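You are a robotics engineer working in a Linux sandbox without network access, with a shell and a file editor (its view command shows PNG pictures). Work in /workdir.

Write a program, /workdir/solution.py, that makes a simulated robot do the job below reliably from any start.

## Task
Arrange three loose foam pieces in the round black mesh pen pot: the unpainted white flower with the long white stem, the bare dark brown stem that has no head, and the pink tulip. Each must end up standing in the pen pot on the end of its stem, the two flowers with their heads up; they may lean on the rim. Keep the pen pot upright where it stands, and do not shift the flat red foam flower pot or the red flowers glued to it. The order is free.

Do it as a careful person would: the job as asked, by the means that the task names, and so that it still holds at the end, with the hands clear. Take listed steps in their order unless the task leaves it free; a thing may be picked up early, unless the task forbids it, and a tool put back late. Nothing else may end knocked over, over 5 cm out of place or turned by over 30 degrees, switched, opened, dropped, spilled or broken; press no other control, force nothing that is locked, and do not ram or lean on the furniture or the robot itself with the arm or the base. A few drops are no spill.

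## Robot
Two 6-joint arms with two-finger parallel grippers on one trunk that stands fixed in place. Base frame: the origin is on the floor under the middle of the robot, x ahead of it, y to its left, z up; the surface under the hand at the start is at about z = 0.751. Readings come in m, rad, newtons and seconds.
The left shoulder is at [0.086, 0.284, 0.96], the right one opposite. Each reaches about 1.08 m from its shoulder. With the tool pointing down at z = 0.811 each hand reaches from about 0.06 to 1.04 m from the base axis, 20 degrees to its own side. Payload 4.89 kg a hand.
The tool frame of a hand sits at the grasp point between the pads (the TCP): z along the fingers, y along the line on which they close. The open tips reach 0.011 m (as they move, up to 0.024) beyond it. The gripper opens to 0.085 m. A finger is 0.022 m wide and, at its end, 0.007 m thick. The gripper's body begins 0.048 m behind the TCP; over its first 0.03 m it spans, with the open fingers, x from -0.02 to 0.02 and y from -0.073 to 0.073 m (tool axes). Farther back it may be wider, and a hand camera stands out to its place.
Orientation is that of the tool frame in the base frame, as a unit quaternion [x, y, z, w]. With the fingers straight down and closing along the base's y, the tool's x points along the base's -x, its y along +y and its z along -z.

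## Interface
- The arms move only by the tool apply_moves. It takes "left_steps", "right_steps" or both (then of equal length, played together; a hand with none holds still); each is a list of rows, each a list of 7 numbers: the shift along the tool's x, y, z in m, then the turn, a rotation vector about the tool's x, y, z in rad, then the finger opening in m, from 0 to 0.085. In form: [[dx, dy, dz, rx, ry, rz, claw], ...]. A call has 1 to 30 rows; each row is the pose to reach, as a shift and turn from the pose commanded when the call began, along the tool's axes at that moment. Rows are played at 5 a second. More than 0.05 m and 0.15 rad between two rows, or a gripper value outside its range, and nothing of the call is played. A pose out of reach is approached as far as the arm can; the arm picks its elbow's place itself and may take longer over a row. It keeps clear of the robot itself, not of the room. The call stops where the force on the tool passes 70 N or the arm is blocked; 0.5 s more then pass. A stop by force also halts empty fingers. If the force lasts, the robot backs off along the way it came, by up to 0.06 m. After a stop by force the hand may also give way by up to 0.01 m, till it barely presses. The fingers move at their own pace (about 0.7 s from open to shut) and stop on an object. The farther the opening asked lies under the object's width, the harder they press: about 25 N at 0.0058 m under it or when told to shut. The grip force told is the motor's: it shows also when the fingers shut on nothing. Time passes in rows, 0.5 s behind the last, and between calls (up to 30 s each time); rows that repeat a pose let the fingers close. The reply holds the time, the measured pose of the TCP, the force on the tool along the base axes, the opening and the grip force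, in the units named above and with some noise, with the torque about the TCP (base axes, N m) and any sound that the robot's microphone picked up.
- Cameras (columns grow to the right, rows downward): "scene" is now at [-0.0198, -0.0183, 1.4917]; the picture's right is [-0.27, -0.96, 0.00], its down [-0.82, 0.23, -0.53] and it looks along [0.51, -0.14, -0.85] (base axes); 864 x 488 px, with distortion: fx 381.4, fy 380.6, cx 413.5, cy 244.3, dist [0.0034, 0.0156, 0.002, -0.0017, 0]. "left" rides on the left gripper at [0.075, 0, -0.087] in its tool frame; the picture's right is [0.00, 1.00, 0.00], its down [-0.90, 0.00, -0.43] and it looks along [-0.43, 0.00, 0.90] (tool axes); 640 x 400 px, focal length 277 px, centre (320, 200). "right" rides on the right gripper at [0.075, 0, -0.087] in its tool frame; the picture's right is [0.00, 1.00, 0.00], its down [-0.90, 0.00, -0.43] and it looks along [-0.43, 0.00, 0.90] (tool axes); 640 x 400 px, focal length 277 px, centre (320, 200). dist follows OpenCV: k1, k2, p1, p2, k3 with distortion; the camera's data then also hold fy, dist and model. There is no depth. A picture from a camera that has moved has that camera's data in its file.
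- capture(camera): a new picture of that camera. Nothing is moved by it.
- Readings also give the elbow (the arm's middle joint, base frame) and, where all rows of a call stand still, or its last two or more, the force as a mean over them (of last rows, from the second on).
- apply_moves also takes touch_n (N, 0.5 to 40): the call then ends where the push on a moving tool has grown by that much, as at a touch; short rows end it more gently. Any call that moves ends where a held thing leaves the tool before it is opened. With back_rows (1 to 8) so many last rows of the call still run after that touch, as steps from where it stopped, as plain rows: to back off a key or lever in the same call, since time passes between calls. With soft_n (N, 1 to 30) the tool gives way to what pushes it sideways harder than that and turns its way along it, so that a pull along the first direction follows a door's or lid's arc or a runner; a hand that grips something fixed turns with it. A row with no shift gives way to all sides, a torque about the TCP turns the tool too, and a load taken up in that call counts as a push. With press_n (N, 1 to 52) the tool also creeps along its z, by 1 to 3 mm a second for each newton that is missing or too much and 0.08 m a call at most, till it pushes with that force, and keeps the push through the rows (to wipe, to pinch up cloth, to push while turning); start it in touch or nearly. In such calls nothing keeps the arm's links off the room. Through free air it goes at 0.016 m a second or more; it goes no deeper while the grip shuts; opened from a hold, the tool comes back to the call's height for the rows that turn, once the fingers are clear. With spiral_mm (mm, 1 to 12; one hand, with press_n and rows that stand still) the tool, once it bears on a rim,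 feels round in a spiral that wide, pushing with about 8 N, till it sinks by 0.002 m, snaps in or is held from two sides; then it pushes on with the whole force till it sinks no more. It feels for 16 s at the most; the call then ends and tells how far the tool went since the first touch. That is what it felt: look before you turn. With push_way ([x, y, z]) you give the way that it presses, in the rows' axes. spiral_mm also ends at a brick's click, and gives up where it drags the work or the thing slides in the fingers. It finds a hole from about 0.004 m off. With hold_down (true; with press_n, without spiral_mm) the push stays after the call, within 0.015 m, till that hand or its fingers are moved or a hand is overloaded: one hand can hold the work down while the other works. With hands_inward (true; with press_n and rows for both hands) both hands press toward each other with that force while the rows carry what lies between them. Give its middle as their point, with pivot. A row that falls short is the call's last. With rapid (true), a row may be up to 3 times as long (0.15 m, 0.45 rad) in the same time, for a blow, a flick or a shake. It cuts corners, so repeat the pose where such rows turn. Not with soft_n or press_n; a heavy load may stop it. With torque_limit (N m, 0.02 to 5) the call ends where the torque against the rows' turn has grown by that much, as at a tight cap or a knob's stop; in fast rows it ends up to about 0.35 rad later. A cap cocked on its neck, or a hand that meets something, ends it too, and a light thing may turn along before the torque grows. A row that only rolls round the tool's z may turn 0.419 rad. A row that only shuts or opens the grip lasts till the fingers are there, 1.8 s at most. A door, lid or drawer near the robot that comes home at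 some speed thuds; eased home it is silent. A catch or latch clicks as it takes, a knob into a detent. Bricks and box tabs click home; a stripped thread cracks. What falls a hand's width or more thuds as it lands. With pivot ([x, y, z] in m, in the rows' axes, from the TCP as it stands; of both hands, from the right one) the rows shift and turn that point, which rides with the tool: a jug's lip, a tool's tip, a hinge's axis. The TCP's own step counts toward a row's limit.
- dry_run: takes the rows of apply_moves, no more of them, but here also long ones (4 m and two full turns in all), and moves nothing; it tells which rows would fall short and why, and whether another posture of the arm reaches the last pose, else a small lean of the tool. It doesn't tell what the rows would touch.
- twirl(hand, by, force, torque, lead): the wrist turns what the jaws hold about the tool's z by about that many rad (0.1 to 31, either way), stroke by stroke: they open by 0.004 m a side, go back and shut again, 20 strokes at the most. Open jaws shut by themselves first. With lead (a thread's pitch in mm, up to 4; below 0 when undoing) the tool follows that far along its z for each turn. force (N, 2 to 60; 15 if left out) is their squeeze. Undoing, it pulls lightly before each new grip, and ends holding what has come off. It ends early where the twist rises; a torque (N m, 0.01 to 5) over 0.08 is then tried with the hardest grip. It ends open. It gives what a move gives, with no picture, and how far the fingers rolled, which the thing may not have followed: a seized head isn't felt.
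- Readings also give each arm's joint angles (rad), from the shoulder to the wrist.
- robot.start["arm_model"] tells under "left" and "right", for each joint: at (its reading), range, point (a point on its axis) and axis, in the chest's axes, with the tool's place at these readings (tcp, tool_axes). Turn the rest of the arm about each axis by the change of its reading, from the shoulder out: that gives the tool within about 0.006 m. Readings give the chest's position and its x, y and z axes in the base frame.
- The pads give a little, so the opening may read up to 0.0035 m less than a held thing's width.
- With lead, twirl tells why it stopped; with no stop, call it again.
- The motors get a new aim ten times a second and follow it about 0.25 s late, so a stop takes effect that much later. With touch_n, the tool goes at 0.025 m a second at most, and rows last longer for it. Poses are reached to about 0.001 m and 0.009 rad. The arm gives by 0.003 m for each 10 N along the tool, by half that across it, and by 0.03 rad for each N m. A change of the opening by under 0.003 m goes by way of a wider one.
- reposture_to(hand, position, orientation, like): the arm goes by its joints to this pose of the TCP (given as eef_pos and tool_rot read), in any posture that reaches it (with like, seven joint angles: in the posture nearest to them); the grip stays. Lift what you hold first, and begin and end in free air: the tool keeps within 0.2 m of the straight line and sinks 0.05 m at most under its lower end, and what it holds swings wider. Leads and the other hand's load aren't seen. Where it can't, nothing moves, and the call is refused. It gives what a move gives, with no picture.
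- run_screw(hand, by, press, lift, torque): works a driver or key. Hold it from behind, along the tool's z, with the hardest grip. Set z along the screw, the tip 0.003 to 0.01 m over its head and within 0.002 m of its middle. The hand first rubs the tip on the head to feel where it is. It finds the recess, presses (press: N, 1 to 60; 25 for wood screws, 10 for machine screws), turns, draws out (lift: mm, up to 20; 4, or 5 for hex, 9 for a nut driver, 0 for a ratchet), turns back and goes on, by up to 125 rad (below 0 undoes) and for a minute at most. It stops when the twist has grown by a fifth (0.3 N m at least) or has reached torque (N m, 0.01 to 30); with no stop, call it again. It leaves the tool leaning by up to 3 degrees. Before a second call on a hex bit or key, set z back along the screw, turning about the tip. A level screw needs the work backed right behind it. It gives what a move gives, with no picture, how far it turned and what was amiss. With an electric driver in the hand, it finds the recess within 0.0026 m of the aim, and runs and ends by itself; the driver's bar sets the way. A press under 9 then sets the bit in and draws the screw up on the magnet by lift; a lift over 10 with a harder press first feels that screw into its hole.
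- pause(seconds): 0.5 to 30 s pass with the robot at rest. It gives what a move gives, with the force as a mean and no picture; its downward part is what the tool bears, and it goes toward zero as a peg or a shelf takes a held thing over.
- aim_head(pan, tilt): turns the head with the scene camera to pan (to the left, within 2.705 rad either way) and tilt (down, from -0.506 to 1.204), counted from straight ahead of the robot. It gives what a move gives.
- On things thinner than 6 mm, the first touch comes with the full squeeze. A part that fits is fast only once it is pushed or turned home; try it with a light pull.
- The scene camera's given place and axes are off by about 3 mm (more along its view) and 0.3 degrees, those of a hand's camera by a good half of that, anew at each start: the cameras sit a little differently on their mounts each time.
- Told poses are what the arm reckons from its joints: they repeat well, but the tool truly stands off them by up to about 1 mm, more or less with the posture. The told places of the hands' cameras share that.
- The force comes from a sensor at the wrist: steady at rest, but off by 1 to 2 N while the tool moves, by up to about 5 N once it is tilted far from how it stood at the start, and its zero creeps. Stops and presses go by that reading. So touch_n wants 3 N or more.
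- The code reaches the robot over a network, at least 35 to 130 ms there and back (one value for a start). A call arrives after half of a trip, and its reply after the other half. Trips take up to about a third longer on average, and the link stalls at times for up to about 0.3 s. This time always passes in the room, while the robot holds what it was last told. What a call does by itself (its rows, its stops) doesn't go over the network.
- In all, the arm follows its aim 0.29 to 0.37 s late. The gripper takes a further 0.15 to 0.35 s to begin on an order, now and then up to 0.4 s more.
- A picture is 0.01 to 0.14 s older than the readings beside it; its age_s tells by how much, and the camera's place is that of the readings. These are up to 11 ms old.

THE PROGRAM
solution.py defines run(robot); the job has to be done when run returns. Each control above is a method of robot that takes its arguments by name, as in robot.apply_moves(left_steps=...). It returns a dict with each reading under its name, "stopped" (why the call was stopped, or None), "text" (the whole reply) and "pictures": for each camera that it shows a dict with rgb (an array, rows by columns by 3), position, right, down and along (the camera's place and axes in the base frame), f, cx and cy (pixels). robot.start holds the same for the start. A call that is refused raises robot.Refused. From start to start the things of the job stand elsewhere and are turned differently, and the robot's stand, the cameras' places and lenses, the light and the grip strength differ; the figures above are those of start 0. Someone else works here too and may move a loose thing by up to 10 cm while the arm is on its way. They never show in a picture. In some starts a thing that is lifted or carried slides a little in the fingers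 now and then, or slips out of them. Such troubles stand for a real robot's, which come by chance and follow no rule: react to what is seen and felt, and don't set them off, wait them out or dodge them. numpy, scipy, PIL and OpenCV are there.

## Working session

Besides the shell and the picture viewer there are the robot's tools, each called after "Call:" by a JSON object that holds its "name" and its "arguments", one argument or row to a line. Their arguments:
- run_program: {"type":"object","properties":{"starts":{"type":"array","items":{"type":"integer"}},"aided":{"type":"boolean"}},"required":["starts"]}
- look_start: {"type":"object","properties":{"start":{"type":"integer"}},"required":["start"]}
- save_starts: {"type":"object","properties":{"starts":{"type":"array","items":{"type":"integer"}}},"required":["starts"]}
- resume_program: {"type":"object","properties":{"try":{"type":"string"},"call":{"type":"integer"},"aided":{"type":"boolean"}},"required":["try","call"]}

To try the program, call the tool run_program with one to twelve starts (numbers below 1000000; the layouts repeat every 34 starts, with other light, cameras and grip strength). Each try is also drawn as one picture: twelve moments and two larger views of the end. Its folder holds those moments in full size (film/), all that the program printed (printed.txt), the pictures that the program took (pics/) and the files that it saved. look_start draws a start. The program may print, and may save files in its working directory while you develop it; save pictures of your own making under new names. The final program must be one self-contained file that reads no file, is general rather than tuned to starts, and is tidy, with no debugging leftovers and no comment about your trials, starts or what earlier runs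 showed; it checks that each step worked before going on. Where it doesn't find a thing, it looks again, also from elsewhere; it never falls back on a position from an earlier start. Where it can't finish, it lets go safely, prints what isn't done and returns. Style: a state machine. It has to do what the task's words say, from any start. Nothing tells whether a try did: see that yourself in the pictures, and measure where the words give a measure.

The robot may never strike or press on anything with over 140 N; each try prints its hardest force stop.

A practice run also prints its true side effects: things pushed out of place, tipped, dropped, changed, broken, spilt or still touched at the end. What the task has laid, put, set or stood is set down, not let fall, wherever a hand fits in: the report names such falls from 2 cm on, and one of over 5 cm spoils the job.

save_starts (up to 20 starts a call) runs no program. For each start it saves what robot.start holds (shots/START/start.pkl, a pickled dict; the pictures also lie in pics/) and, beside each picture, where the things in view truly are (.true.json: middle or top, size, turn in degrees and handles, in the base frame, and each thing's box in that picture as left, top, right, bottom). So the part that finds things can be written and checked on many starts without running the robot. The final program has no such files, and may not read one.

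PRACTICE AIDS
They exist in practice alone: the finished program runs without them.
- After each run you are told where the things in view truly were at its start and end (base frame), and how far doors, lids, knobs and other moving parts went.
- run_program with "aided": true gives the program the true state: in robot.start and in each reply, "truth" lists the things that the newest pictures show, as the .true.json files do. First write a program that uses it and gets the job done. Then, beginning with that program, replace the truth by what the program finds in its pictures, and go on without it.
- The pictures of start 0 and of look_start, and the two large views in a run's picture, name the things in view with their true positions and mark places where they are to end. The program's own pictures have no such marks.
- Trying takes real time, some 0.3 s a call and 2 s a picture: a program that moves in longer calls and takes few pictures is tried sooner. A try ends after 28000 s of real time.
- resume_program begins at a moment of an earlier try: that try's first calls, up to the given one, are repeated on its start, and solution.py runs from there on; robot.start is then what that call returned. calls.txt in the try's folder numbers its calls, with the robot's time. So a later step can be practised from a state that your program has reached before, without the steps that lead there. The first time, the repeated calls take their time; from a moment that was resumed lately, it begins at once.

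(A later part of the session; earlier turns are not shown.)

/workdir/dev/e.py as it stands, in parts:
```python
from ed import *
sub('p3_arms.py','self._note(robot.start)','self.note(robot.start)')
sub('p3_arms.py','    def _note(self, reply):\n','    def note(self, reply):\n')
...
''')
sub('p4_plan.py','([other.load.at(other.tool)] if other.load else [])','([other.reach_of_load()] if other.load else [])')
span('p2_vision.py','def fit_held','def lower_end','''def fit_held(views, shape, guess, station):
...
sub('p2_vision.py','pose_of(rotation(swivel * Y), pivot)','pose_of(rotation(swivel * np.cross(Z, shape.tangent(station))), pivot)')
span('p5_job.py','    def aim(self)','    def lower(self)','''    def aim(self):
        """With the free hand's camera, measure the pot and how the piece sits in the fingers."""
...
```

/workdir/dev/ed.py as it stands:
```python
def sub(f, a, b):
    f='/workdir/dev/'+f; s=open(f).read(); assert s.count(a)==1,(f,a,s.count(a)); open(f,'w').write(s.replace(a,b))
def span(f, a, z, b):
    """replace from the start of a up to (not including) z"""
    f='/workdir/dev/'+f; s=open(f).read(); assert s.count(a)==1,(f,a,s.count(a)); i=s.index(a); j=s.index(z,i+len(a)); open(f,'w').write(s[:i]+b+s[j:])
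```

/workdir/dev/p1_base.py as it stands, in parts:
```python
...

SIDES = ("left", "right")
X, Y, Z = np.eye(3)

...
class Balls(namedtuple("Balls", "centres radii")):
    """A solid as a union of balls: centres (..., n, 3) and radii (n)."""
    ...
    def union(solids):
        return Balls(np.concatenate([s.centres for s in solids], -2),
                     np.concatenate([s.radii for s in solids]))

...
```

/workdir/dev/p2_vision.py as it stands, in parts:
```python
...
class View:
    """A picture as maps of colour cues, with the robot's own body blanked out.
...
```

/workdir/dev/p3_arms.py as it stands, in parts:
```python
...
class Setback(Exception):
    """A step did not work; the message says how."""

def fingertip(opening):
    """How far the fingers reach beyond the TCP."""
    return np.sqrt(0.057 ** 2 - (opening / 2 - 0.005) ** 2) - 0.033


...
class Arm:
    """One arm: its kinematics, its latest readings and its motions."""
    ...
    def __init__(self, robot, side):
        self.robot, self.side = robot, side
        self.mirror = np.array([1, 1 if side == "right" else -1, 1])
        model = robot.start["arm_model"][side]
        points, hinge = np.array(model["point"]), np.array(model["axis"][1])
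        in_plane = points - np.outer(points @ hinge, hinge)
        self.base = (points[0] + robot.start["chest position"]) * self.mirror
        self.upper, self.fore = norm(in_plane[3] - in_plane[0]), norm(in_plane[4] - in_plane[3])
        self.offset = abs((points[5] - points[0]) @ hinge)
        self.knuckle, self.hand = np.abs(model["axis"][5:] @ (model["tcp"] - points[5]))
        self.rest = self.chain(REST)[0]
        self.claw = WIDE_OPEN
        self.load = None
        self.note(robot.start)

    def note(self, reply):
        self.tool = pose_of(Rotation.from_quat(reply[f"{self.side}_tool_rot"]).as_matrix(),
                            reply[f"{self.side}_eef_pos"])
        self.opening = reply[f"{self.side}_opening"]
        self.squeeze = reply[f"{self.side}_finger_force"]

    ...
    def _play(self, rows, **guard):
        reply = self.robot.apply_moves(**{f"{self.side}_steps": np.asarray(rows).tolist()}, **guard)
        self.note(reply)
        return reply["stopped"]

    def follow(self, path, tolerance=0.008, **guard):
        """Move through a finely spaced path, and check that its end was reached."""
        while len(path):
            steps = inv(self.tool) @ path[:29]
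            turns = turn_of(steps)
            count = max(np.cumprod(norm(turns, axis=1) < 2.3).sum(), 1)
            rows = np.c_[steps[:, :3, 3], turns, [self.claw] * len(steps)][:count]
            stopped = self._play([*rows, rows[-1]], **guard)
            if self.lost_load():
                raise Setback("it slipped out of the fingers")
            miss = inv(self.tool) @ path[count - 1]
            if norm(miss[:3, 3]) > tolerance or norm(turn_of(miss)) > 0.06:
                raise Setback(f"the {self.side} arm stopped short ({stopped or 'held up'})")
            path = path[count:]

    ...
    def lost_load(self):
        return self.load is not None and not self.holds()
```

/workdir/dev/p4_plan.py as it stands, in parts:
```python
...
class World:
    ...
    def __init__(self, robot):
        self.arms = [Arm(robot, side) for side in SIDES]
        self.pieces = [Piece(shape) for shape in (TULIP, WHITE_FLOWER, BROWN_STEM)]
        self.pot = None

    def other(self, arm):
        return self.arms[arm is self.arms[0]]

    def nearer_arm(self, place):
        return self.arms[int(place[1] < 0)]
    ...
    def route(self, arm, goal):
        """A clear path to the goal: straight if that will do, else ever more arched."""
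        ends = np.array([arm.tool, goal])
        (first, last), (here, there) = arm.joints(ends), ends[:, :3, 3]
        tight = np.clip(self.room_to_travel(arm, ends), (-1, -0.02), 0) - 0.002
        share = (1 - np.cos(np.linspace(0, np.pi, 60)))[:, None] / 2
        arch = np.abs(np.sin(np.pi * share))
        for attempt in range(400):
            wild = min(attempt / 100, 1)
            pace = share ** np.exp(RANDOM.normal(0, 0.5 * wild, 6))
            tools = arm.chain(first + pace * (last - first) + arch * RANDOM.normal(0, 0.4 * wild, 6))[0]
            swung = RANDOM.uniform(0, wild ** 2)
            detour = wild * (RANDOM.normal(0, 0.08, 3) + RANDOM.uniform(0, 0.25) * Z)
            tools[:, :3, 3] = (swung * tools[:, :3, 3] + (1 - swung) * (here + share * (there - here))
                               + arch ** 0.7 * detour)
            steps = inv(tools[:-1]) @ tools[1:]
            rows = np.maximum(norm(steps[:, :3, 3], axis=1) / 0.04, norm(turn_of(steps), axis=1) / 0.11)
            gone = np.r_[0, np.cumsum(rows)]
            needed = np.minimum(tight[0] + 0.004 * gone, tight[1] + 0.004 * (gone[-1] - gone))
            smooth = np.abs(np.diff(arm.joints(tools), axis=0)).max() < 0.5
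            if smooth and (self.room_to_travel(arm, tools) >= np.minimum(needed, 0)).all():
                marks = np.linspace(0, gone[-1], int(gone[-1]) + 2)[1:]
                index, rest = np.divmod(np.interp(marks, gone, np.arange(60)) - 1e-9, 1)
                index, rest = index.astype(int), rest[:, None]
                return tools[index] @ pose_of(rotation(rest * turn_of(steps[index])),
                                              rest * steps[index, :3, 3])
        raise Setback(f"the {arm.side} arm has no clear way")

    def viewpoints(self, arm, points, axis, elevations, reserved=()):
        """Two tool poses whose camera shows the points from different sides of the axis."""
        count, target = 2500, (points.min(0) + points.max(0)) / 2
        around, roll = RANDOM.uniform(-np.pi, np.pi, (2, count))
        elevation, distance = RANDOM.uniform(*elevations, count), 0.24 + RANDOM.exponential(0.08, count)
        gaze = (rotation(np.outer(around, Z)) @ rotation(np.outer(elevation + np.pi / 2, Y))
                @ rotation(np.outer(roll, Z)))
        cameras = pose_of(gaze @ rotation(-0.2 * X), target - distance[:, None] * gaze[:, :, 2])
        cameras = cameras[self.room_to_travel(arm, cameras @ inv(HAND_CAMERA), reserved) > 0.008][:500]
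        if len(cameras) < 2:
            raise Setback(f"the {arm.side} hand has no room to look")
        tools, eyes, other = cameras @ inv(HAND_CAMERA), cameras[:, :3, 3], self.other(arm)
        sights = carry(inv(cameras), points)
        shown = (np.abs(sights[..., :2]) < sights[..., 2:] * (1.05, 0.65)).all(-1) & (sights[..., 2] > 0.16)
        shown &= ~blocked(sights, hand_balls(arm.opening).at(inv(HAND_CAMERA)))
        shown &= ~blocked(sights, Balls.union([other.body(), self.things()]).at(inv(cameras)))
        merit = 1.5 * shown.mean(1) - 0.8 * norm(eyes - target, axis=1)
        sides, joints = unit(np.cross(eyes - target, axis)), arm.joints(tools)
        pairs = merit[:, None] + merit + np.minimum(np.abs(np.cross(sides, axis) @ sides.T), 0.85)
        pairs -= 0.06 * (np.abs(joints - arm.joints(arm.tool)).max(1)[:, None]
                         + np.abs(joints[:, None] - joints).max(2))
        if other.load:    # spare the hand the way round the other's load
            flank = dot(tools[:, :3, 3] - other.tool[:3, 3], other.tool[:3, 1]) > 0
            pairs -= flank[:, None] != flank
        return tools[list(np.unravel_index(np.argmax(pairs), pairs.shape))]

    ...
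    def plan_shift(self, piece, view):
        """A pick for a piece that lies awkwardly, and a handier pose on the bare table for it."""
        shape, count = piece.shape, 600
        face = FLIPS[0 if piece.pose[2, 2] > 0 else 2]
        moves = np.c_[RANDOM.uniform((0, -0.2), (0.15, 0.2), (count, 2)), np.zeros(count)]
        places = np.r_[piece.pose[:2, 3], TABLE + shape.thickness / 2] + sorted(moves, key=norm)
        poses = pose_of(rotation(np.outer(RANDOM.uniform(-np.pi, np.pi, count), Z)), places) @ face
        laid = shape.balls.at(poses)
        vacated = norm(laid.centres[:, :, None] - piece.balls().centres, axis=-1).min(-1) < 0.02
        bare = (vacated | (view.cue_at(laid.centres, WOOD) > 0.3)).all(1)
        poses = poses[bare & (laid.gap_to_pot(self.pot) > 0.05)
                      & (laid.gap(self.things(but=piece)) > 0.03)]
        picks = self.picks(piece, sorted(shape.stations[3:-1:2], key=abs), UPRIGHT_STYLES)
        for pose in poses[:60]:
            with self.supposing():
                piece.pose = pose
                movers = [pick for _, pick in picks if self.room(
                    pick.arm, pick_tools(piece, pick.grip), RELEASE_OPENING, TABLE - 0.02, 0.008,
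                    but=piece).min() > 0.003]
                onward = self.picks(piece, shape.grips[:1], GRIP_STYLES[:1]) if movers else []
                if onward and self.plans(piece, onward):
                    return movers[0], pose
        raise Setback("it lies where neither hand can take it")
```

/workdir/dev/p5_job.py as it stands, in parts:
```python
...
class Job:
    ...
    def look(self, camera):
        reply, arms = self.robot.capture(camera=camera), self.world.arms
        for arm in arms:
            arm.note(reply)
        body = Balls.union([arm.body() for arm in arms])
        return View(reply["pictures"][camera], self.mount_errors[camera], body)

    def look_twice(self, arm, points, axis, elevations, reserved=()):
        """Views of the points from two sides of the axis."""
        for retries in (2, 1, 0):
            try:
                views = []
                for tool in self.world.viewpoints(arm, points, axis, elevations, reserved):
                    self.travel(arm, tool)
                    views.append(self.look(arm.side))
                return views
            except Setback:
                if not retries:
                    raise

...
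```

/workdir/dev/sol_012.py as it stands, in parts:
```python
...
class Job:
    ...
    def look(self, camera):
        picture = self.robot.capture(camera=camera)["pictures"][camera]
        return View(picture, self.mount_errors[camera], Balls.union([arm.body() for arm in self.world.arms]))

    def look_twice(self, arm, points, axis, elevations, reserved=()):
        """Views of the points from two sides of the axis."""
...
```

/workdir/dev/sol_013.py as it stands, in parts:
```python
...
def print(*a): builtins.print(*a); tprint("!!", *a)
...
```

Call:
{"name": "run_program", "arguments": {
  "starts": [34,16,30,130,131,134,135,121,110,123,126,104]
}}

```text
start 34: the program crashed; ended at 7 s after 4 calls; force stops 0; side effects: none; picture: runs/014_start34/film.png
truly, at the start (base frame, m): unpainted foam flower middle [0.502, -0.309, 0.755], turned -6.0 degrees; foam stem middle [0.439, 0.358, 0.755], turned 1.0 degrees; foam tulip middle [0.698, 0.004, 0.799], turned 89.0 degrees; foam offcut middle [0.679, 0.351, 0.819], turned 96.0 degrees; foam offcut middle [0.704, 0.328, 0.81], turned 144.0 degrees; foam offcut middle [0.722, 0.228, 0.823], turned 94.0 degrees; foam offcut middle [0.778, 0.357, 0.828], turned 121.0 degrees; foam offcut middle [0.731, 0.222, 0.806], turned 67.0 degrees; foam offcut middle [0.678, 0.233, 0.789], turned 2.0 degrees; foam offcut middle [0.78, 0.338, 0.806], turned 101.0 degrees; foam scrap middle [0.74, 0.407, 0.793], turned 102.0 degrees; foam offcut middle [0.692, 0.417, 0.786], turned 65.0 degrees; foam bar middle [0.731, 0.428, 0.795], turned 29.0 degrees; foam offcut middle [0.792, 0.348, 0.79], turned 55.0 degrees; foam leaf middle [0.806, 0.26, 0.786], turned 177.0 degrees; unpainted foam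 leaf middle [0.86, 0.248, 0.8], turned 15.0 degrees
truly, at the end (base frame, m): unpainted foam flower middle [0.502, -0.309, 0.755], turned -6.0 degrees; pen pot top [0.359, 0.1, 0.754], turned 79.0 degrees; foam stem middle [0.439, 0.358, 0.755], turned 1.0 degrees; foam tulip middle [0.698, 0.004, 0.799], turned 89.0 degrees
truly, parts that move: wooden box lid turns from 0 (shut) to 100 (open) degrees: -0 at the start, -0 to -0 on the way, -0 at the end
Traceback (most recent call last):
  File "solution.py", line 1624, in run
    try: Job(Spy(robot)).run()
         ~~~~~~~~~~~~~~~~~~~^^
  File "solution.py", line 1208, in run
    state = getattr(self, state.name.lower())()
  File "solution.py", line 1613, in g
    try: return f(self, *a)
                ~^^^^^^^^^^
  File "solution.py", line 1227, in find_pot
    for view, centre, radius in self.outlooks():
                                ~~~~~~~~~~~~~^^
  File "solution.py", line 1449, in outlooks
    yield self.look("scene"), *WORK_AREA
          ~~~~~~~~~^^^^^^^^^
  File "solution.py", line 1430, in look
    arm.note(reply)
    ~~~~~~~~^^^^^^^
  File "solution.py", line 727, in note
    self.tool = pose_of(Rotation.from_quat(reply[f"{self.side}_tool_rot"]).as_matrix(),
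                                           ~~~~~^^^^^^^^^^^^^^^^^^^^^^^^^
KeyError: 'left_tool_rot'

start 16: the program crashed; ended at 7 s after 4 calls; force stops 0; side effects: none; picture: runs/014_start16/film.png
truly, at the start (base frame, m): unpainted foam flower middle [0.375, -0.004, 0.756], turned -88.0 degrees; pen pot top [0.448, 0.129, 0.754], turned -86.0 degrees; foam stem middle [0.363, 0.484, 0.755], turned -108.0 degrees; foam tulip middle [0.648, 0.004, 0.799], turned 89.0 degrees; foam flower middle [0.759, -0.046, 0.791], turned 90.0 degrees; foam flower middle [0.756, 0.033, 0.791], turned 90.0 degrees; foam flower middle [0.761, -0.124, 0.791], turned 90.0 degrees; foam offcut middle [0.642, 0.417, 0.786], turned 65.0 degrees; foam offcut middle [0.629, 0.351, 0.819], turned 96.0 degrees; foam bar middle [0.681, 0.428, 0.795], turned 29.0 degrees; foam sheet offcut middle [0.624, 0.581, 0.766], turned 102.0 degrees; foam flower middle [0.785, 0.084, 0.791], turned 90.0 degrees; foam scrap middle [0.69, 0.407, 0.793], turned 102.0 degrees; foam flower middle [0.804, -0.163, 0.791], turned 90.0 degrees; foam offcut middle [0.654, 0.328, 0.81], turned 144.0 degrees; foam offcut middle [0.728, 0.357, 0.828], turned 121.0 degrees
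truly, at the end (base frame, m): unpainted foam flower middle [0.375, -0.004, 0.756], turned -88.0 degrees; pen pot top [0.448, 0.129, 0.754], turned -86.0 degrees; foam stem middle [0.363, 0.484, 0.755], turned -108.0 degrees; foam tulip middle [0.648, 0.004, 0.799], turned 89.0 degrees
Traceback (most recent call last):
  File "solution.py", line 1624, in run
    try: Job(Spy(robot)).run()
         ~~~~~~~~~~~~~~~~~~~^^
  File "solution.py", line 1208, in run
    state = getattr(self, state.name.lower())()
  File "solution.py", line 1613, in g
    try: return f(self, *a)
                ~^^^^^^^^^^
  File "solution.py", line 1227, in find_pot
    for view, centre, radius in self.outlooks():
                                ~~~~~~~~~~~~~^^
  File "solution.py", line 1449, in outlooks
    yield self.look("scene"), *WORK_AREA
          ~~~~~~~~~^^^^^^^^^
  File "solution.py", line 1430, in look
    arm.note(reply)
    ~~~~~~~~^^^^^^^
  File "solution.py", line 727, in note
    self.tool = pose_of(Rotation.from_quat(reply[f"{self.side}_tool_rot"]).as_matrix(),
                                           ~~~~~^^^^^^^^^^^^^^^^^^^^^^^^^
KeyError: 'left_tool_rot'

start 30: the program crashed; ended at 7 s after 4 calls; force stops 0; side effects: none; picture: runs/014_start30/film.png
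truly, at the start (base frame, m): unpainted foam flower middle [0.38, -0.119, 0.756], turned 65.0 degrees; pen pot top [0.444, 0.122, 0.754], turned -16.0 degrees; foam stem middle [0.383, 0.538, 0.755], turned 131.0 degrees; foam tulip middle [0.648, -0.046, 0.799], turned 89.0 degrees; foam offcut middle [0.629, 0.301, 0.819], turned 96.0 degrees; foam flower middle [0.759, -0.096, 0.791], turned 90.0 degrees; foam offcut middle [0.642, 0.367, 0.786], turned 65.0 degrees; foam flower middle [0.761, -0.174, 0.791], turned 90.0 degrees; foam flower middle [0.756, -0.017, 0.791], turned 90.0 degrees; foam bar middle [0.681, 0.378, 0.795], turned 29.0 degrees; foam offcut middle [0.654, 0.278, 0.81], turned 144.0 degrees; foam scrap middle [0.69, 0.357, 0.793], turned 102.0 degrees; foam sheet offcut middle [0.624, 0.531, 0.766], turned 102.0 degrees; foam offcut middle [0.728, 0.307, 0.828], turned 121.0 degrees; foam flower middle [0.785, 0.034, 0.791], turned 90.0 degrees; foam flower middle [0.804, -0.213, 0.791], turned 90.0 degrees
truly, at the end (base frame, m): unpainted foam flower middle [0.38, -0.119, 0.756], turned 65.0 degrees; pen pot top [0.444, 0.122, 0.754], turned -16.0 degrees; foam stem middle [0.383, 0.538, 0.755], turned 131.0 degrees; foam tulip middle [0.648, -0.046, 0.799], turned 89.0 degrees
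Traceback (most recent call last):
  File "solution.py", line 1624, in run
    try: Job(Spy(robot)).run()
         ~~~~~~~~~~~~~~~~~~~^^
  File "solution.py", line 1208, in run
    state = getattr(self, state.name.lower())()
  File "solution.py", line 1613, in g
    try: return f(self, *a)
                ~^^^^^^^^^^
  File "solution.py", line 1227, in find_pot
    for view, centre, radius in self.outlooks():
                                ~~~~~~~~~~~~~^^
  File "solution.py", line 1449, in outlooks
    yield self.look("scene"), *WORK_AREA
          ~~~~~~~~~^^^^^^^^^
  File "solution.py", line 1430, in look
    arm.note(reply)
    ~~~~~~~~^^^^^^^
  File "solution.py", line 727, in note
    self.tool = pose_of(Rotation.from_quat(reply[f"{self.side}_tool_rot"]).as_matrix(),
                                           ~~~~~^^^^^^^^^^^^^^^^^^^^^^^^^
KeyError: 'left_tool_rot'

start 130: the program crashed; ended at 6 s after 4 calls; force stops 0; side effects: none; picture: runs/014_start130/film.png
truly, at the start (base frame, m): unpainted foam flower middle [0.418, -0.119, 0.756], turned -81.0 degrees; pen pot top [0.524, 0.108, 0.754], turned -121.0 degrees; foam stem middle [0.429, 0.485, 0.755], turned 16.0 degrees; foam tulip middle [0.698, -0.046, 0.799], turned 89.0 degrees; foam offcut middle [0.679, 0.301, 0.819], turned 96.0 degrees; foam offcut middle [0.704, 0.278, 0.81], turned 144.0 degrees; foam offcut middle [0.692, 0.367, 0.786], turned 65.0 degrees; foam flower middle [0.809, -0.096, 0.791], turned 90.0 degrees; foam flower middle [0.811, -0.174, 0.791], turned 90.0 degrees; foam offcut middle [0.778, 0.307, 0.828], turned 121.0 degrees; foam bar middle [0.731, 0.378, 0.795], turned 29.0 degrees; foam offcut middle [0.722, 0.178, 0.823], turned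 94.0 degrees; foam scrap middle [0.74, 0.357, 0.793], turned 102.0 degrees; foam offcut middle [0.678, 0.183, 0.789], turned 2.0 degrees; foam flower middle [0.806, -0.017, 0.791], turned 90.0 degrees; foam offcut middle [0.78, 0.288, 0.806], turned 101.0 degrees
truly, at the end (base frame, m): unpainted foam flower middle [0.418, -0.119, 0.756], turned -81.0 degrees; pen pot top [0.524, 0.108, 0.754], turned -121.0 degrees; foam stem middle [0.429, 0.485, 0.755], turned 16.0 degrees; foam tulip middle [0.698, -0.046, 0.799], turned 89.0 degrees
truly, parts that move: wooden box lid turns from 0 (shut) to 100 (open) degrees: -0 at the start, -0 to -0 on the way, -0 at the end
Traceback (most recent call last):
  File "solution.py", line 1624, in run
    try: Job(Spy(robot)).run()
         ~~~~~~~~~~~~~~~~~~~^^
  File "solution.py", line 1208, in run
    state = getattr(self, state.name.lower())()
  File "solution.py", line 1613, in g
    try: return f(self, *a)
                ~^^^^^^^^^^
  File "solution.py", line 1227, in find_pot
    for view, centre, radius in self.outlooks():
                                ~~~~~~~~~~~~~^^
  File "solution.py", line 1449, in outlooks
    yield self.look("scene"), *WORK_AREA
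          ~~~~~~~~~^^^^^^^^^
  File "solution.py", line 1430, in look
    arm.note(reply)
    ~~~~~~~~^^^^^^^
  File "solution.py", line 727, in note
    self.tool = pose_of(Rotation.from_quat(reply[f"{self.side}_tool_rot"]).as_matrix(),
                                           ~~~~~^^^^^^^^^^^^^^^^^^^^^^^^^
KeyError: 'left_tool_rot'

start 131: the program crashed; ended at 7 s after 4 calls; force stops 0; side effects: none; picture: runs/014_start131/film.png
truly, at the start (base frame, m): unpainted foam flower middle [0.361, -0.111, 0.755], turned 131.0 degrees; pen pot top [0.465, 0.178, 0.754], turned -149.0 degrees; foam stem middle [0.348, 0.349, 0.755], turned 48.0 degrees; foam tulip middle [0.648, 0.004, 0.799], turned 89.0 degrees; foam offcut middle [0.629, 0.351, 0.819], turned 96.0 degrees; foam offcut middle [0.654, 0.328, 0.81], turned 144.0 degrees; foam offcut middle [0.642, 0.417, 0.786], turned 65.0 degrees; foam bar middle [0.681, 0.428, 0.795], turned 29.0 degrees; foam offcut middle [0.728, 0.357, 0.828], turned 121.0 degrees; foam scrap middle [0.69, 0.407, 0.793], turned 102.0 degrees; foam flower middle [0.761, -0.124, 0.791], turned 90.0 degrees; foam flower middle [0.759, -0.046, 0.791], turned 90.0 degrees; foam offcut middle [0.73, 0.338, 0.806], turned 101.0 degrees; foam offcut middle [0.672, 0.228, 0.823], turned 94.0 degrees; foam flower middle [0.756, 0.033, 0.791], turned 90.0 degrees; foam offcut middle [0.742, 0.348, 0.79], turned 55.0 degrees
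truly, at the end (base frame, m): unpainted foam flower middle [0.361, -0.111, 0.755], turned 131.0 degrees; pen pot top [0.465, 0.178, 0.754], turned -149.0 degrees; foam stem middle [0.348, 0.349, 0.755], turned 48.0 degrees; foam tulip middle [0.648, 0.004, 0.799], turned 89.0 degrees
truly, parts that move: wooden box lid turns from 0 (shut) to 100 (open) degrees: -0 at the start, -0 to -0 on the way, -0 at the end
Traceback (most recent call last):
  File "solution.py", line 1624, in run
    try: Job(Spy(robot)).run()
         ~~~~~~~~~~~~~~~~~~~^^
  File "solution.py", line 1208, in run
    state = getattr(self, state.name.lower())()
  File "solution.py", line 1613, in g
    try: return f(self, *a)
                ~^^^^^^^^^^
  File "solution.py", line 1227, in find_pot
    for view, centre, radius in self.outlooks():
                                ~~~~~~~~~~~~~^^
  File "solution.py", line 1449, in outlooks
    yield self.look("scene"), *WORK_AREA
          ~~~~~~~~~^^^^^^^^^
  File "solution.py", line 1430, in look
    arm.note(reply)
    ~~~~~~~~^^^^^^^
  File "solution.py", line 727, in note
    self.tool = pose_of(Rotation.from_quat(reply[f"{self.side}_tool_rot"]).as_matrix(),
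                                           ~~~~~^^^^^^^^^^^^^^^^^^^^^^^^^
KeyError: 'left_tool_rot'

start 134: the program crashed; ended at 6 s after 4 calls; force stops 0; side effects: none; picture: runs/014_start134/film.png
truly, at the start (base frame, m): unpainted foam flower middle [0.47, -0.291, 0.755], turned 147.0 degrees; pen pot top [0.34, 0.118, 0.754], turned -102.0 degrees; foam stem middle [0.452, 0.435, 0.755], turned 74.0 degrees; foam tulip middle [0.698, -0.046, 0.799], turned 89.0 degrees; foam offcut middle [0.679, 0.301, 0.819], turned 96.0 degrees; foam offcut middle [0.704, 0.278, 0.81], turned 144.0 degrees; foam offcut middle [0.778, 0.307, 0.828], turned 121.0 degrees; foam offcut middle [0.692, 0.367, 0.786], turned 65.0 degrees; foam bar middle [0.731, 0.378, 0.795], turned 29.0 degrees; foam scrap middle [0.74, 0.357, 0.793], turned 102.0 degrees; foam offcut middle [0.722, 0.178, 0.823], turned 94.0 degrees; foam offcut middle [0.78, 0.288, 0.806], turned 101.0 degrees; foam flower middle [0.811, -0.174, 0.791], turned 90.0 degrees; foam offcut middle [0.678, 0.183, 0.789], turned 2.0 degrees; foam flower middle [0.854, -0.213, 0.791], turned 90.0 degrees; foam offcut middle [0.792, 0.298, 0.79], turned 55.0 degrees
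truly, at the end (base frame, m): unpainted foam flower middle [0.47, -0.291, 0.755], turned 147.0 degrees; pen pot top [0.34, 0.118, 0.754], turned -102.0 degrees; foam stem middle [0.452, 0.435, 0.755], turned 74.0 degrees; foam tulip middle [0.698, -0.046, 0.799], turned 89.0 degrees
Traceback (most recent call last):
  File "solution.py", line 1624, in run
    try: Job(Spy(robot)).run()
         ~~~~~~~~~~~~~~~~~~~^^
  File "solution.py", line 1208, in run
    state = getattr(self, state.name.lower())()
  File "solution.py", line 1613, in g
    try: return f(self, *a)
                ~^^^^^^^^^^
  File "solution.py", line 1227, in find_pot
    for view, centre, radius in self.outlooks():
                                ~~~~~~~~~~~~~^^
  File "solution.py", line 1449, in outlooks
    yield self.look("scene"), *WORK_AREA
          ~~~~~~~~~^^^^^^^^^
  File "solution.py", line 1430, in look
    arm.note(reply)
    ~~~~~~~~^^^^^^^
  File "solution.py", line 727, in note
    self.tool = pose_of(Rotation.from_quat(reply[f"{self.side}_tool_rot"]).as_matrix(),
                                           ~~~~~^^^^^^^^^^^^^^^^^^^^^^^^^
KeyError: 'left_tool_rot'

start 135: the program crashed; ended at 6 s after 4 calls; force stops 0; side effects: none; picture: runs/014_start135/film.png
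truly, at the start (base frame, m): unpainted foam flower middle [0.485, -0.39, 0.755], turned -132.0 degrees; pen pot top [0.446, -0.044, 0.754], turned 126.0 degrees; foam stem middle [0.386, 0.232, 0.755], turned 82.0 degrees; foam tulip middle [0.748, -0.096, 0.799], turned 89.0 degrees; wooden box lid middle [0.75, -0.526, 0.819], turned to -0.0 degrees (shut 0.0, open 100.0); wooden box middle [0.75, -0.526, 0.781], turned 85.0 degrees; foam offcut middle [0.729, 0.251, 0.819], turned 96.0 degrees; foam offcut middle [0.728, 0.133, 0.789], turned 3.0 degrees; foam offcut middle [0.772, 0.129, 0.823], turned 94.0 degrees; foam offcut middle [0.754, 0.229, 0.81], turned 144.0 degrees; foam offcut middle [0.781, 0.122, 0.806], turned 67.0 degrees; pen pot middle [0.446, -0.044, 0.799], turned 126.0 degrees; foam flower middle [0.861, -0.223, 0.791], turned 90.0 degrees; foam offcut middle [0.742, 0.317, 0.786], turned 65.0 degrees; foam flower middle [0.905, -0.263, 0.791], turned 90.0 degrees; foam offcut middle [0.828, 0.257, 0.828], turned 121.0 degrees
truly, at the end (base frame, m): unpainted foam flower middle [0.485, -0.39, 0.755], turned -132.0 degrees; pen pot top [0.446, -0.044, 0.754], turned 126.0 degrees; foam stem middle [0.386, 0.232, 0.755], turned 82.0 degrees; foam tulip middle [0.748, -0.096, 0.799], turned 89.0 degrees
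truly, parts that move: wooden box lid turns from 0 (shut) to 100 (open) degrees: -0 at the start, -0 to -0 on the way, -0 at the end
Traceback (most recent call last):
  File "solution.py", line 1624, in run
    try: Job(Spy(robot)).run()
         ~~~~~~~~~~~~~~~~~~~^^
  File "solution.py", line 1208, in run
    state = getattr(self, state.name.lower())()
  File "solution.py", line 1613, in g
    try: return f(self, *a)
                ~^^^^^^^^^^
  File "solution.py", line 1227, in find_pot
    for view, centre, radius in self.outlooks():
                                ~~~~~~~~~~~~~^^
  File "solution.py", line 1449, in outlooks
    yield self.look("scene"), *WORK_AREA
          ~~~~~~~~~^^^^^^^^^
  File "solution.py", line 1430, in look
    arm.note(reply)
    ~~~~~~~~^^^^^^^
  File "solution.py", line 727, in note
    self.tool = pose_of(Rotation.from_quat(reply[f"{self.side}_tool_rot"]).as_matrix(),
                                           ~~~~~^^^^^^^^^^^^^^^^^^^^^^^^^
KeyError: 'left_tool_rot'

start 121: the program crashed; ended at 6 s after 4 calls; force stops 0; side effects: none; picture: runs/014_start121/film.png
truly, at the start (base frame, m): unpainted foam flower middle [0.284, -0.207, 0.755], turned 173.0 degrees; pen pot top [0.431, 0.145, 0.754], turned -157.0 degrees; foam stem middle [0.303, 0.311, 0.755], turned -93.0 degrees; foam tulip middle [0.648, 0.004, 0.799], turned 89.0 degrees; foam flower middle [0.761, -0.124, 0.791], turned 90.0 degrees; foam offcut middle [0.629, 0.351, 0.819], turned 96.0 degrees; foam flower middle [0.804, -0.163, 0.791], turned 90.0 degrees; foam offcut middle [0.654, 0.328, 0.81], turned 144.0 degrees; foam flower middle [0.759, -0.046, 0.791], turned 90.0 degrees; foam offcut middle [0.728, 0.357, 0.828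], turned 121.0 degrees; foam offcut middle [0.642, 0.417, 0.786], turned 65.0 degrees; foam bar middle [0.681, 0.428, 0.795], turned 29.0 degrees; foam scrap middle [0.69, 0.407, 0.793], turned 102.0 degrees; foam offcut middle [0.672, 0.228, 0.823], turned 94.0 degrees; wooden box lid middle [0.65, -0.426, 0.819], turned to -0.0 degrees (shut 0.0, open 100.0); foam offcut middle [0.73, 0.338, 0.806], turned 101.0 degrees
truly, at the end (base frame, m): unpainted foam flower middle [0.284, -0.207, 0.755], turned 173.0 degrees; pen pot top [0.431, 0.145, 0.754], turned -157.0 degrees; foam stem middle [0.303, 0.311, 0.755], turned -93.0 degrees; foam tulip middle [0.648, 0.004, 0.799], turned 89.0 degrees
truly, parts that move: wooden box lid turns from 0 (shut) to 100 (open) degrees: -0 at the start, -0 to -0 on the way, -0 at the end
Traceback (most recent call last):
  File "solution.py", line 1624, in run
    try: Job(Spy(robot)).run()
         ~~~~~~~~~~~~~~~~~~~^^
  File "solution.py", line 1208, in run
    state = getattr(self, state.name.lower())()
  File "solution.py", line 1613, in g
    try: return f(self, *a)
                ~^^^^^^^^^^
  File "solution.py", line 1227, in find_pot
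    for view, centre, radius in self.outlooks():
                                ~~~~~~~~~~~~~^^
  File "solution.py", line 1449, in outlooks
    yield self.look("scene"), *WORK_AREA
          ~~~~~~~~~^^^^^^^^^
  File "solution.py", line 1430, in look
    arm.note(reply)
    ~~~~~~~~^^^^^^^
  File "solution.py", line 727, in note
    self.tool = pose_of(Rotation.from_quat(reply[f"{self.side}_tool_rot"]).as_matrix(),
                                           ~~~~~^^^^^^^^^^^^^^^^^^^^^^^^^
KeyError: 'left_tool_rot'

start 110: the program crashed; ended at 6 s after 4 calls; force stops 0; side effects: none; picture: runs/014_start110/film.png
truly, at the start (base frame, m): unpainted foam flower middle [0.342, -0.272, 0.755], turned 136.0 degrees; foam stem middle [0.399, 0.549, 0.755], turned 53.0 degrees; foam tulip middle [0.648, 0.004, 0.799], turned 89.0 degrees; foam offcut middle [0.629, 0.351, 0.819], turned 96.0 degrees; foam offcut middle [0.654, 0.328, 0.81], turned 144.0 degrees; foam offcut middle [0.642, 0.417, 0.786], turned 65.0 degrees; foam offcut middle [0.728, 0.357, 0.828], turned 121.0 degrees; foam bar middle [0.681, 0.428, 0.795], turned 29.0 degrees; foam scrap middle [0.69, 0.407, 0.793], turned 102.0 degrees; foam offcut middle [0.672, 0.228, 0.823], turned 94.0 degrees; foam flower middle [0.761, -0.124, 0.791], turned 90.0 degrees; foam offcut middle [0.628, 0.233, 0.789], turned 2.0 degrees; foam flower middle [0.759, -0.046, 0.791], turned 90.0 degrees; foam offcut middle [0.73, 0.338, 0.806], turned 101.0 degrees; foam offcut middle [0.681, 0.222, 0.806], turned 67.0 degrees; foam offcut middle [0.742, 0.348, 0.79], turned 55.0 degrees
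truly, at the end (base frame, m): unpainted foam flower middle [0.342, -0.272, 0.755], turned 136.0 degrees; pen pot top [0.313, 0.058, 0.754], turned -38.0 degrees; foam stem middle [0.399, 0.549, 0.755], turned 53.0 degrees; foam tulip middle [0.648, 0.004, 0.799], turned 89.0 degrees
truly, parts that move: wooden box lid turns from 0 (shut) to 100 (open) degrees: -0 at the start, -0 to -0 on the way, -0 at the end
Traceback (most recent call last):
  File "solution.py", line 1624, in run
    try: Job(Spy(robot)).run()
         ~~~~~~~~~~~~~~~~~~~^^
  File "solution.py", line 1208, in run
    state = getattr(self, state.name.lower())()
  File "solution.py", line 1613, in g
    try: return f(self, *a)
                ~^^^^^^^^^^
  File "solution.py", line 1227, in find_pot
    for view, centre, radius in self.outlooks():
                                ~~~~~~~~~~~~~^^
  File "solution.py", line 1449, in outlooks
    yield self.look("scene"), *WORK_AREA
          ~~~~~~~~~^^^^^^^^^
  File "solution.py", line 1430, in look
    arm.note(reply)
    ~~~~~~~~^^^^^^^
  File "solution.py", line 727, in note
    self.tool = pose_of(Rotation.from_quat(reply[f"{self.side}_tool_rot"]).as_matrix(),
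                                           ~~~~~^^^^^^^^^^^^^^^^^^^^^^^^^
KeyError: 'left_tool_rot'

start 123: the program crashed; ended at 7 s after 4 calls; force stops 0; side effects: none; picture: runs/014_start123/film.png
truly, at the start (base frame, m): unpainted foam flower middle [0.372, -0.391, 0.755], turned -153.0 degrees; pen pot top [0.465, -0.147, 0.754], turned -90.0 degrees; foam stem middle [0.377, 0.137, 0.755], turned 0.0 degrees; foam tulip middle [0.698, -0.096, 0.799], turned 89.0 degrees; wooden box lid middle [0.7, -0.526, 0.819], turned to -0.0 degrees (shut 0.0, open 100.0); foam offcut middle [0.722, 0.129, 0.823], turned 94.0 degrees; foam offcut middle [0.678, 0.133, 0.789], turned 3.0 degrees; wooden box middle [0.7, -0.526, 0.781], turned 85.0 degrees; foam offcut middle [0.731, 0.122, 0.806], turned 67.0 degrees; pen pot middle [0.465, -0.147, 0.799], turned -90.0 degrees; foam flower middle [0.806, -0.067, 0.791], turned 90.0 degrees; foam flower middle [0.835, -0.016, 0.791], turned 90.0 degrees; foam flower middle [0.809, -0.145, 0.791], turned 90.0 degrees; foam offcut middle [0.679, 0.251, 0.819], turned 96.0 degrees; foam offcut middle [0.704, 0.229, 0.81], turned 144.0 degrees; foam leaf middle [0.797, 0.067, 0.785], turned 126.0 degrees
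truly, at the end (base frame, m): unpainted foam flower middle [0.372, -0.391, 0.755], turned -153.0 degrees; pen pot top [0.465, -0.147, 0.754], turned -90.0 degrees; foam stem middle [0.377, 0.137, 0.755], turned 0.0 degrees; foam tulip middle [0.698, -0.096, 0.799], turned 89.0 degrees
truly, parts that move: wooden box lid turns from 0 (shut) to 100 (open) degrees: -0 at the start, -0 to -0 on the way, -0 at the end
Traceback (most recent call last):
  File "solution.py", line 1624, in run
    try: Job(Spy(robot)).run()
         ~~~~~~~~~~~~~~~~~~~^^
  File "solution.py", line 1208, in run
    state = getattr(self, state.name.lower())()
  File "solution.py", line 1613, in g
    try: return f(self, *a)
                ~^^^^^^^^^^
  File "solution.py", line 1227, in find_pot
    for view, centre, radius in self.outlooks():
                                ~~~~~~~~~~~~~^^
  File "solution.py", line 1449, in outlooks
    yield self.look("scene"), *WORK_AREA
          ~~~~~~~~~^^^^^^^^^
  File "solution.py", line 1430, in look
    arm.note(reply)
    ~~~~~~~~^^^^^^^
  File "solution.py", line 727, in note
    self.tool = pose_of(Rotation.from_quat(reply[f"{self.side}_tool_rot"]).as_matrix(),
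                                           ~~~~~^^^^^^^^^^^^^^^^^^^^^^^^^
KeyError: 'left_tool_rot'

start 126: the program crashed; ended at 8 s after 4 calls; force stops 0; side effects: none; picture: runs/014_start126/film.png
truly, at the start (base frame, m): unpainted foam flower middle [0.498, -0.279, 0.755], turned -178.0 degrees; pen pot top [0.575, 0.149, 0.754], turned -45.0 degrees; foam stem middle [0.597, 0.358, 0.755], turned -99.0 degrees; foam tulip middle [0.848, 0.004, 0.799], turned 89.0 degrees; foam offcut middle [0.829, 0.351, 0.819], turned 96.0 degrees; wooden box lid middle [0.85, -0.426, 0.819], turned to -0.0 degrees (shut 0.0, open 100.0); foam offcut middle [0.854, 0.329, 0.81], turned 144.0 degrees; foam offcut middle [0.842, 0.417, 0.786], turned 65.0 degrees; wooden box middle [0.85, -0.426, 0.781], turned 85.0 degrees; foam bar middle [0.881, 0.428, 0.795], turned 29.0 degrees; foam scrap middle [0.889, 0.407, 0.793], turned 102.0 degrees; foam offcut middle [0.928, 0.357, 0.828], turned 121.0 degrees; foam flower middle [0.961, -0.123, 0.791], turned 90.0 degrees; foam offcut middle [0.828, 0.233, 0.789], turned 3.0 degrees; foam offcut middle [0.872, 0.229, 0.823], turned 94.0 degrees; foam flower middle [1.005, -0.163, 0.791], turned 90.0 degrees
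truly, at the end (base frame, m): unpainted foam flower middle [0.498, -0.279, 0.755], turned -178.0 degrees; pen pot top [0.575, 0.149, 0.754], turned -45.0 degrees; foam stem middle [0.597, 0.358, 0.755], turned -99.0 degrees; foam tulip middle [0.848, 0.004, 0.799], turned 89.0 degrees
truly, parts that move: wooden box lid turns from 0 (shut) to 100 (open) degrees: -0 at the start, -0 to -0 on the way, -0 at the end
Traceback (most recent call last):
  File "solution.py", line 1624, in run
    try: Job(Spy(robot)).run()
         ~~~~~~~~~~~~~~~~~~~^^
  File "solution.py", line 1208, in run
    state = getattr(self, state.name.lower())()
  File "solution.py", line 1613, in g
    try: return f(self, *a)
                ~^^^^^^^^^^
  File "solution.py", line 1227, in find_pot
    for view, centre, radius in self.outlooks():
                                ~~~~~~~~~~~~~^^
  File "solution.py", line 1449, in outlooks
    yield self.look("scene"), *WORK_AREA
          ~~~~~~~~~^^^^^^^^^
  File "solution.py", line 1430, in look
    arm.note(reply)
    ~~~~~~~~^^^^^^^
  File "solution.py", line 727, in note
    self.tool = pose_of(Rotation.from_quat(reply[f"{self.side}_tool_rot"]).as_matrix(),
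                                           ~~~~~^^^^^^^^^^^^^^^^^^^^^^^^^
KeyError: 'left_tool_rot'

start 104: the program crashed; ended at 7 s after 4 calls; force stops 0; side effects: none; picture: runs/014_start104/film.png
truly, at the start (base frame, m): unpainted foam flower middle [0.466, -0.215, 0.756], turned -143.0 degrees; pen pot top [0.497, 0.22, 0.754], turned 166.0 degrees; foam stem middle [0.391, 0.153, 0.755], turned -91.0 degrees; foam tulip middle [0.698, 0.004, 0.799], turned 89.0 degrees; foam offcut middle [0.679, 0.351, 0.819], turned 96.0 degrees; foam offcut middle [0.722, 0.228, 0.823], turned 94.0 degrees; foam offcut middle [0.704, 0.328, 0.81], turned 144.0 degrees; foam offcut middle [0.678, 0.233, 0.789], turned 2.0 degrees; foam offcut middle [0.731, 0.222, 0.806], turned 67.0 degrees; foam offcut middle [0.778, 0.357, 0.828], turned 121.0 degrees; foam offcut middle [0.78, 0.338, 0.806], turned 101.0 degrees; pen pot middle [0.497, 0.22, 0.799], turned 166.0 degrees; foam offcut middle [0.692, 0.417, 0.786], turned 65.0 degrees; foam scrap middle [0.74, 0.407, 0.793], turned 102.0 degrees; foam flower middle [0.811, -0.124, 0.791], turned 90.0 degrees; foam bar middle [0.731, 0.428, 0.795], turned 29.0 degrees
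truly, at the end (base frame, m): unpainted foam flower middle [0.466, -0.215, 0.756], turned -143.0 degrees; pen pot top [0.497, 0.22, 0.754], turned 166.0 degrees; foam stem middle [0.391, 0.153, 0.755], turned -91.0 degrees; foam tulip middle [0.698, 0.004, 0.799], turned 89.0 degrees
truly, parts that move: wooden box lid turns from 0 (shut) to 100 (open) degrees: -0 at the start, -0 to -0 on the way, -0 at the end
Traceback (most recent call last):
  File "solution.py", line 1624, in run
    try: Job(Spy(robot)).run()
         ~~~~~~~~~~~~~~~~~~~^^
  File "solution.py", line 1208, in run
    state = getattr(self, state.name.lower())()
  File "solution.py", line 1613, in g
    try: return f(self, *a)
                ~^^^^^^^^^^
  File "solution.py", line 1227, in find_pot
    for view, centre, radius in self.outlooks():
                                ~~~~~~~~~~~~~^^
  File "solution.py", line 1449, in outlooks
    yield self.look("scene"), *WORK_AREA
          ~~~~~~~~~^^^^^^^^^
  File "solution.py", line 1430, in look
    arm.note(reply)
    ~~~~~~~~^^^^^^^
  File "solution.py", line 727, in note
    self.tool = pose_of(Rotation.from_quat(reply[f"{self.side}_tool_rot"]).as_matrix(),
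                                           ~~~~~^^^^^^^^^^^^^^^^^^^^^^^^^
KeyError: 'left_tool_rot'
```

```bash
cd /workdir && cat > solution.py <<'E'
def run(robot):
    print("capture", sorted(robot.capture(camera="left")))
    print("move", sorted(robot.apply_moves(left_steps=[[0,0,0,0,0,0,0.085]])))
    print("pause", sorted(robot.pause(seconds=0.5)))
E
```

```text
(no output)
```

Call:
{"name": "resume_program", "arguments": {
  "try": "014_start104",
  "call": 1
}}

```text
start 104: the program ran to its end; ended at 3 s after 3 calls; force stops 0; side effects: none; picture: runs/015_start104/film.png
truly, at the start (base frame, m): unpainted foam flower middle [0.466, -0.215, 0.756], turned -143.0 degrees; pen pot top [0.497, 0.22, 0.754], turned 166.0 degrees; foam stem middle [0.391, 0.153, 0.755], turned -91.0 degrees; foam tulip middle [0.698, 0.004, 0.799], turned 89.0 degrees; foam offcut middle [0.679, 0.351, 0.819], turned 96.0 degrees; foam offcut middle [0.722, 0.228, 0.823], turned 94.0 degrees; foam offcut middle [0.704, 0.328, 0.81], turned 144.0 degrees; foam offcut middle [0.678, 0.233, 0.789], turned 2.0 degrees; foam offcut middle [0.731, 0.222, 0.806], turned 67.0 degrees; foam offcut middle [0.778, 0.357, 0.828], turned 121.0 degrees; foam offcut middle [0.78, 0.338, 0.806], turned 101.0 degrees; pen pot middle [0.497, 0.22, 0.799], turned 166.0 degrees; foam offcut middle [0.692, 0.417, 0.786], turned 65.0 degrees; foam scrap middle [0.74, 0.407, 0.793], turned 102.0 degrees; foam flower middle [0.811, -0.124, 0.791], turned 90.0 degrees; foam bar middle [0.731, 0.428, 0.795], turned 29.0 degrees
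truly, at the end (base frame, m): unpainted foam flower middle [0.466, -0.215, 0.756], turned -143.0 degrees; pen pot top [0.497, 0.22, 0.754], turned 166.0 degrees; foam stem middle [0.391, 0.153, 0.755], turned -91.0 degrees; foam tulip middle [0.698, 0.004, 0.799], turned 89.0 degrees; foam offcut middle [0.679, 0.351, 0.819], turned 96.0 degrees; foam offcut middle [0.722, 0.228, 0.823], turned 94.0 degrees; foam offcut middle [0.704, 0.328, 0.81], turned 144.0 degrees; foam offcut middle [0.678, 0.233, 0.789], turned 2.0 degrees; foam offcut middle [0.731, 0.222, 0.806], turned 67.0 degrees; foam offcut middle [0.778, 0.357, 0.828], turned 121.0 degrees; foam offcut middle [0.78, 0.338, 0.806], turned 101.0 degrees; pen pot middle [0.497, 0.22, 0.799], turned 166.0 degrees; foam offcut middle [0.692, 0.417, 0.786], turned 65.0 degrees; foam scrap middle [0.74, 0.407, 0.793], turned 102.0 degrees; foam flower middle [0.811, -0.124, 0.791], turned 90.0 degrees; foam bar middle [0.731, 0.428, 0.795], turned 29.0 degrees
capture ['pictures', 'stopped', 'taken', 'text']
move ['chest axes', 'chest position', 'clock', 'head pan, tilt', "left joints allow a turn about the tool's z of", 'left_contact_force', 'left_eef_pos', 'left_elbow', 'left_finger_force', 'left_joint angles', 'left_mean force', 'left_opening', 'left_tool_rot', 'left_wrist_torque', 'pictures', 'right_contact_force', 'right_eef_pos', 'right_elbow', 'right_finger_force', 'right_joint angles', 'right_mean force', 'right_opening', 'right_tool_rot', 'right_wrist_torque', 'stopped', 'text']
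pause ['chest axes', 'chest position', 'clock', 'head pan, tilt', 'left_contact_force', 'left_eef_pos', 'left_elbow', 'left_finger_force', 'left_joint angles', 'left_mean force', 'left_opening', 'left_tool_rot', 'left_wrist_torque', 'pictures', 'right_contact_force', 'right_eef_pos', 'right_elbow', 'right_finger_force', 'right_joint angles', 'right_mean force', 'right_opening', 'right_tool_rot', 'right_wrist_torque', 'stopped', 'text']
```

```bash
cd /workdir/dev && export OMP_NUM_THREADS=1 OPENBLAS_NUM_THREADS=1 && python3 - <<'E'
from ed import *
import re
sub('p5_job.py','''        reply, arms = self.robot.capture(camera=camera), self.world.arms
        for arm in arms:
            arm.note(reply)
        body = Balls.union([arm.body() for arm in arms])
        return View(reply["pictures"][camera], self.mount_errors[camera], body)
''','''        picture = self.robot.capture(camera=camera)["pictures"][camera]
        body = Balls.union([arm.body() for arm in self.world.arms])
        return View(picture, self.mount_errors[camera], body)
''')
sub('p5_job.py','''            except Setback:
                if not retries:''','''            except NoRoom:
                if not retries:''')
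sub('p3_arms.py','''def fingertip(''','''class NoRoom(Setback):
    """No motion was found that keeps clear of everything."""


def fingertip(''')
sub('p3_arms.py','''        self.load = None
        self.note(robot.start)''','''        self.load = self.partner = None
        self.note(robot.start)''')
sub('p3_arms.py','''        self.note(reply)
        return''','''        self.note(reply)
        self.partner.note(reply)
        return''')
sub('p3_arms.py','if self.lost_load():','if self.lost_load() or self.partner.lost_load():')
sub('p4_plan.py','raise Setback(f"the {arm.side} arm has no clear way")','raise NoRoom(f"the {arm.side} arm has no clear way")')
sub('p4_plan.py','raise Setback(f"the {arm.side} hand has no room','raise NoRoom(f"the {arm.side} hand has no room')
sub('p4_plan.py','raise Setback("it lies where','raise NoRoom("it lies where')
sub('p4_plan.py','''        self.arms = [Arm(robot, side) for side in SIDES]
''','''        left, right = self.arms = Arm(robot, "left"), Arm(robot, "right")
        left.partner, right.partner = right, left
''')
sub('p1_base.py','SIDES = ("left", "right")\n','')
sub('p4_plan.py','''    def other(self, arm):
        return self.arms[arm is self.arms[0]]

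''','')
for f in ('p4_plan.py','p5_job.py','t8.py'):
    s=open(f).read();s=re.sub(r'(?:self\.world|self|world|w)\.other\((\w+)\)',r'\1.partner',s);open(f,'w').write(s)
E
grep -n 'other(\|SIDES' p?_*.py tracing.txt; bash build.sh; timeout 40 python3 t8.py 0 0 | head -4 | cut -c1-100; cp ../solution.py sol_016.py
```

```text
1625 ../solution.py
0 pot [0.358 0.102]  park10 park7
   brown v18 v11 left tilt 0.25 A1 st 0.06 5.7s appr16 carry26 score 26>26 way 167>165 handaz 66 o11
   pink  v15 v11 right tilt 0.60 A0 st -0.018 1.8s PARK15 appr30 carry26 score 24>24 way 335>343 han
   white v9 v20 right tilt 0.45 A0 st 0.03 0.7s appr36 carry17 score 21>20 way 157>161 handaz -84 o1
Traceback (most recent call last):
  File "/workdir/dev/t8.py", line 57, in <module>
    print(s,f'{time.time()-t0:.1f}s',flush=True)
    ~~~~~^^^^^^^^^^^^^^^^^^^^^^^^^^^^^^^^^^^^^^^
BrokenPipeError: [Errno 32] Broken pipe
Exception ignored on flushing sys.stdout:
BrokenPipeError: [Errno 32] Broken pipe
```

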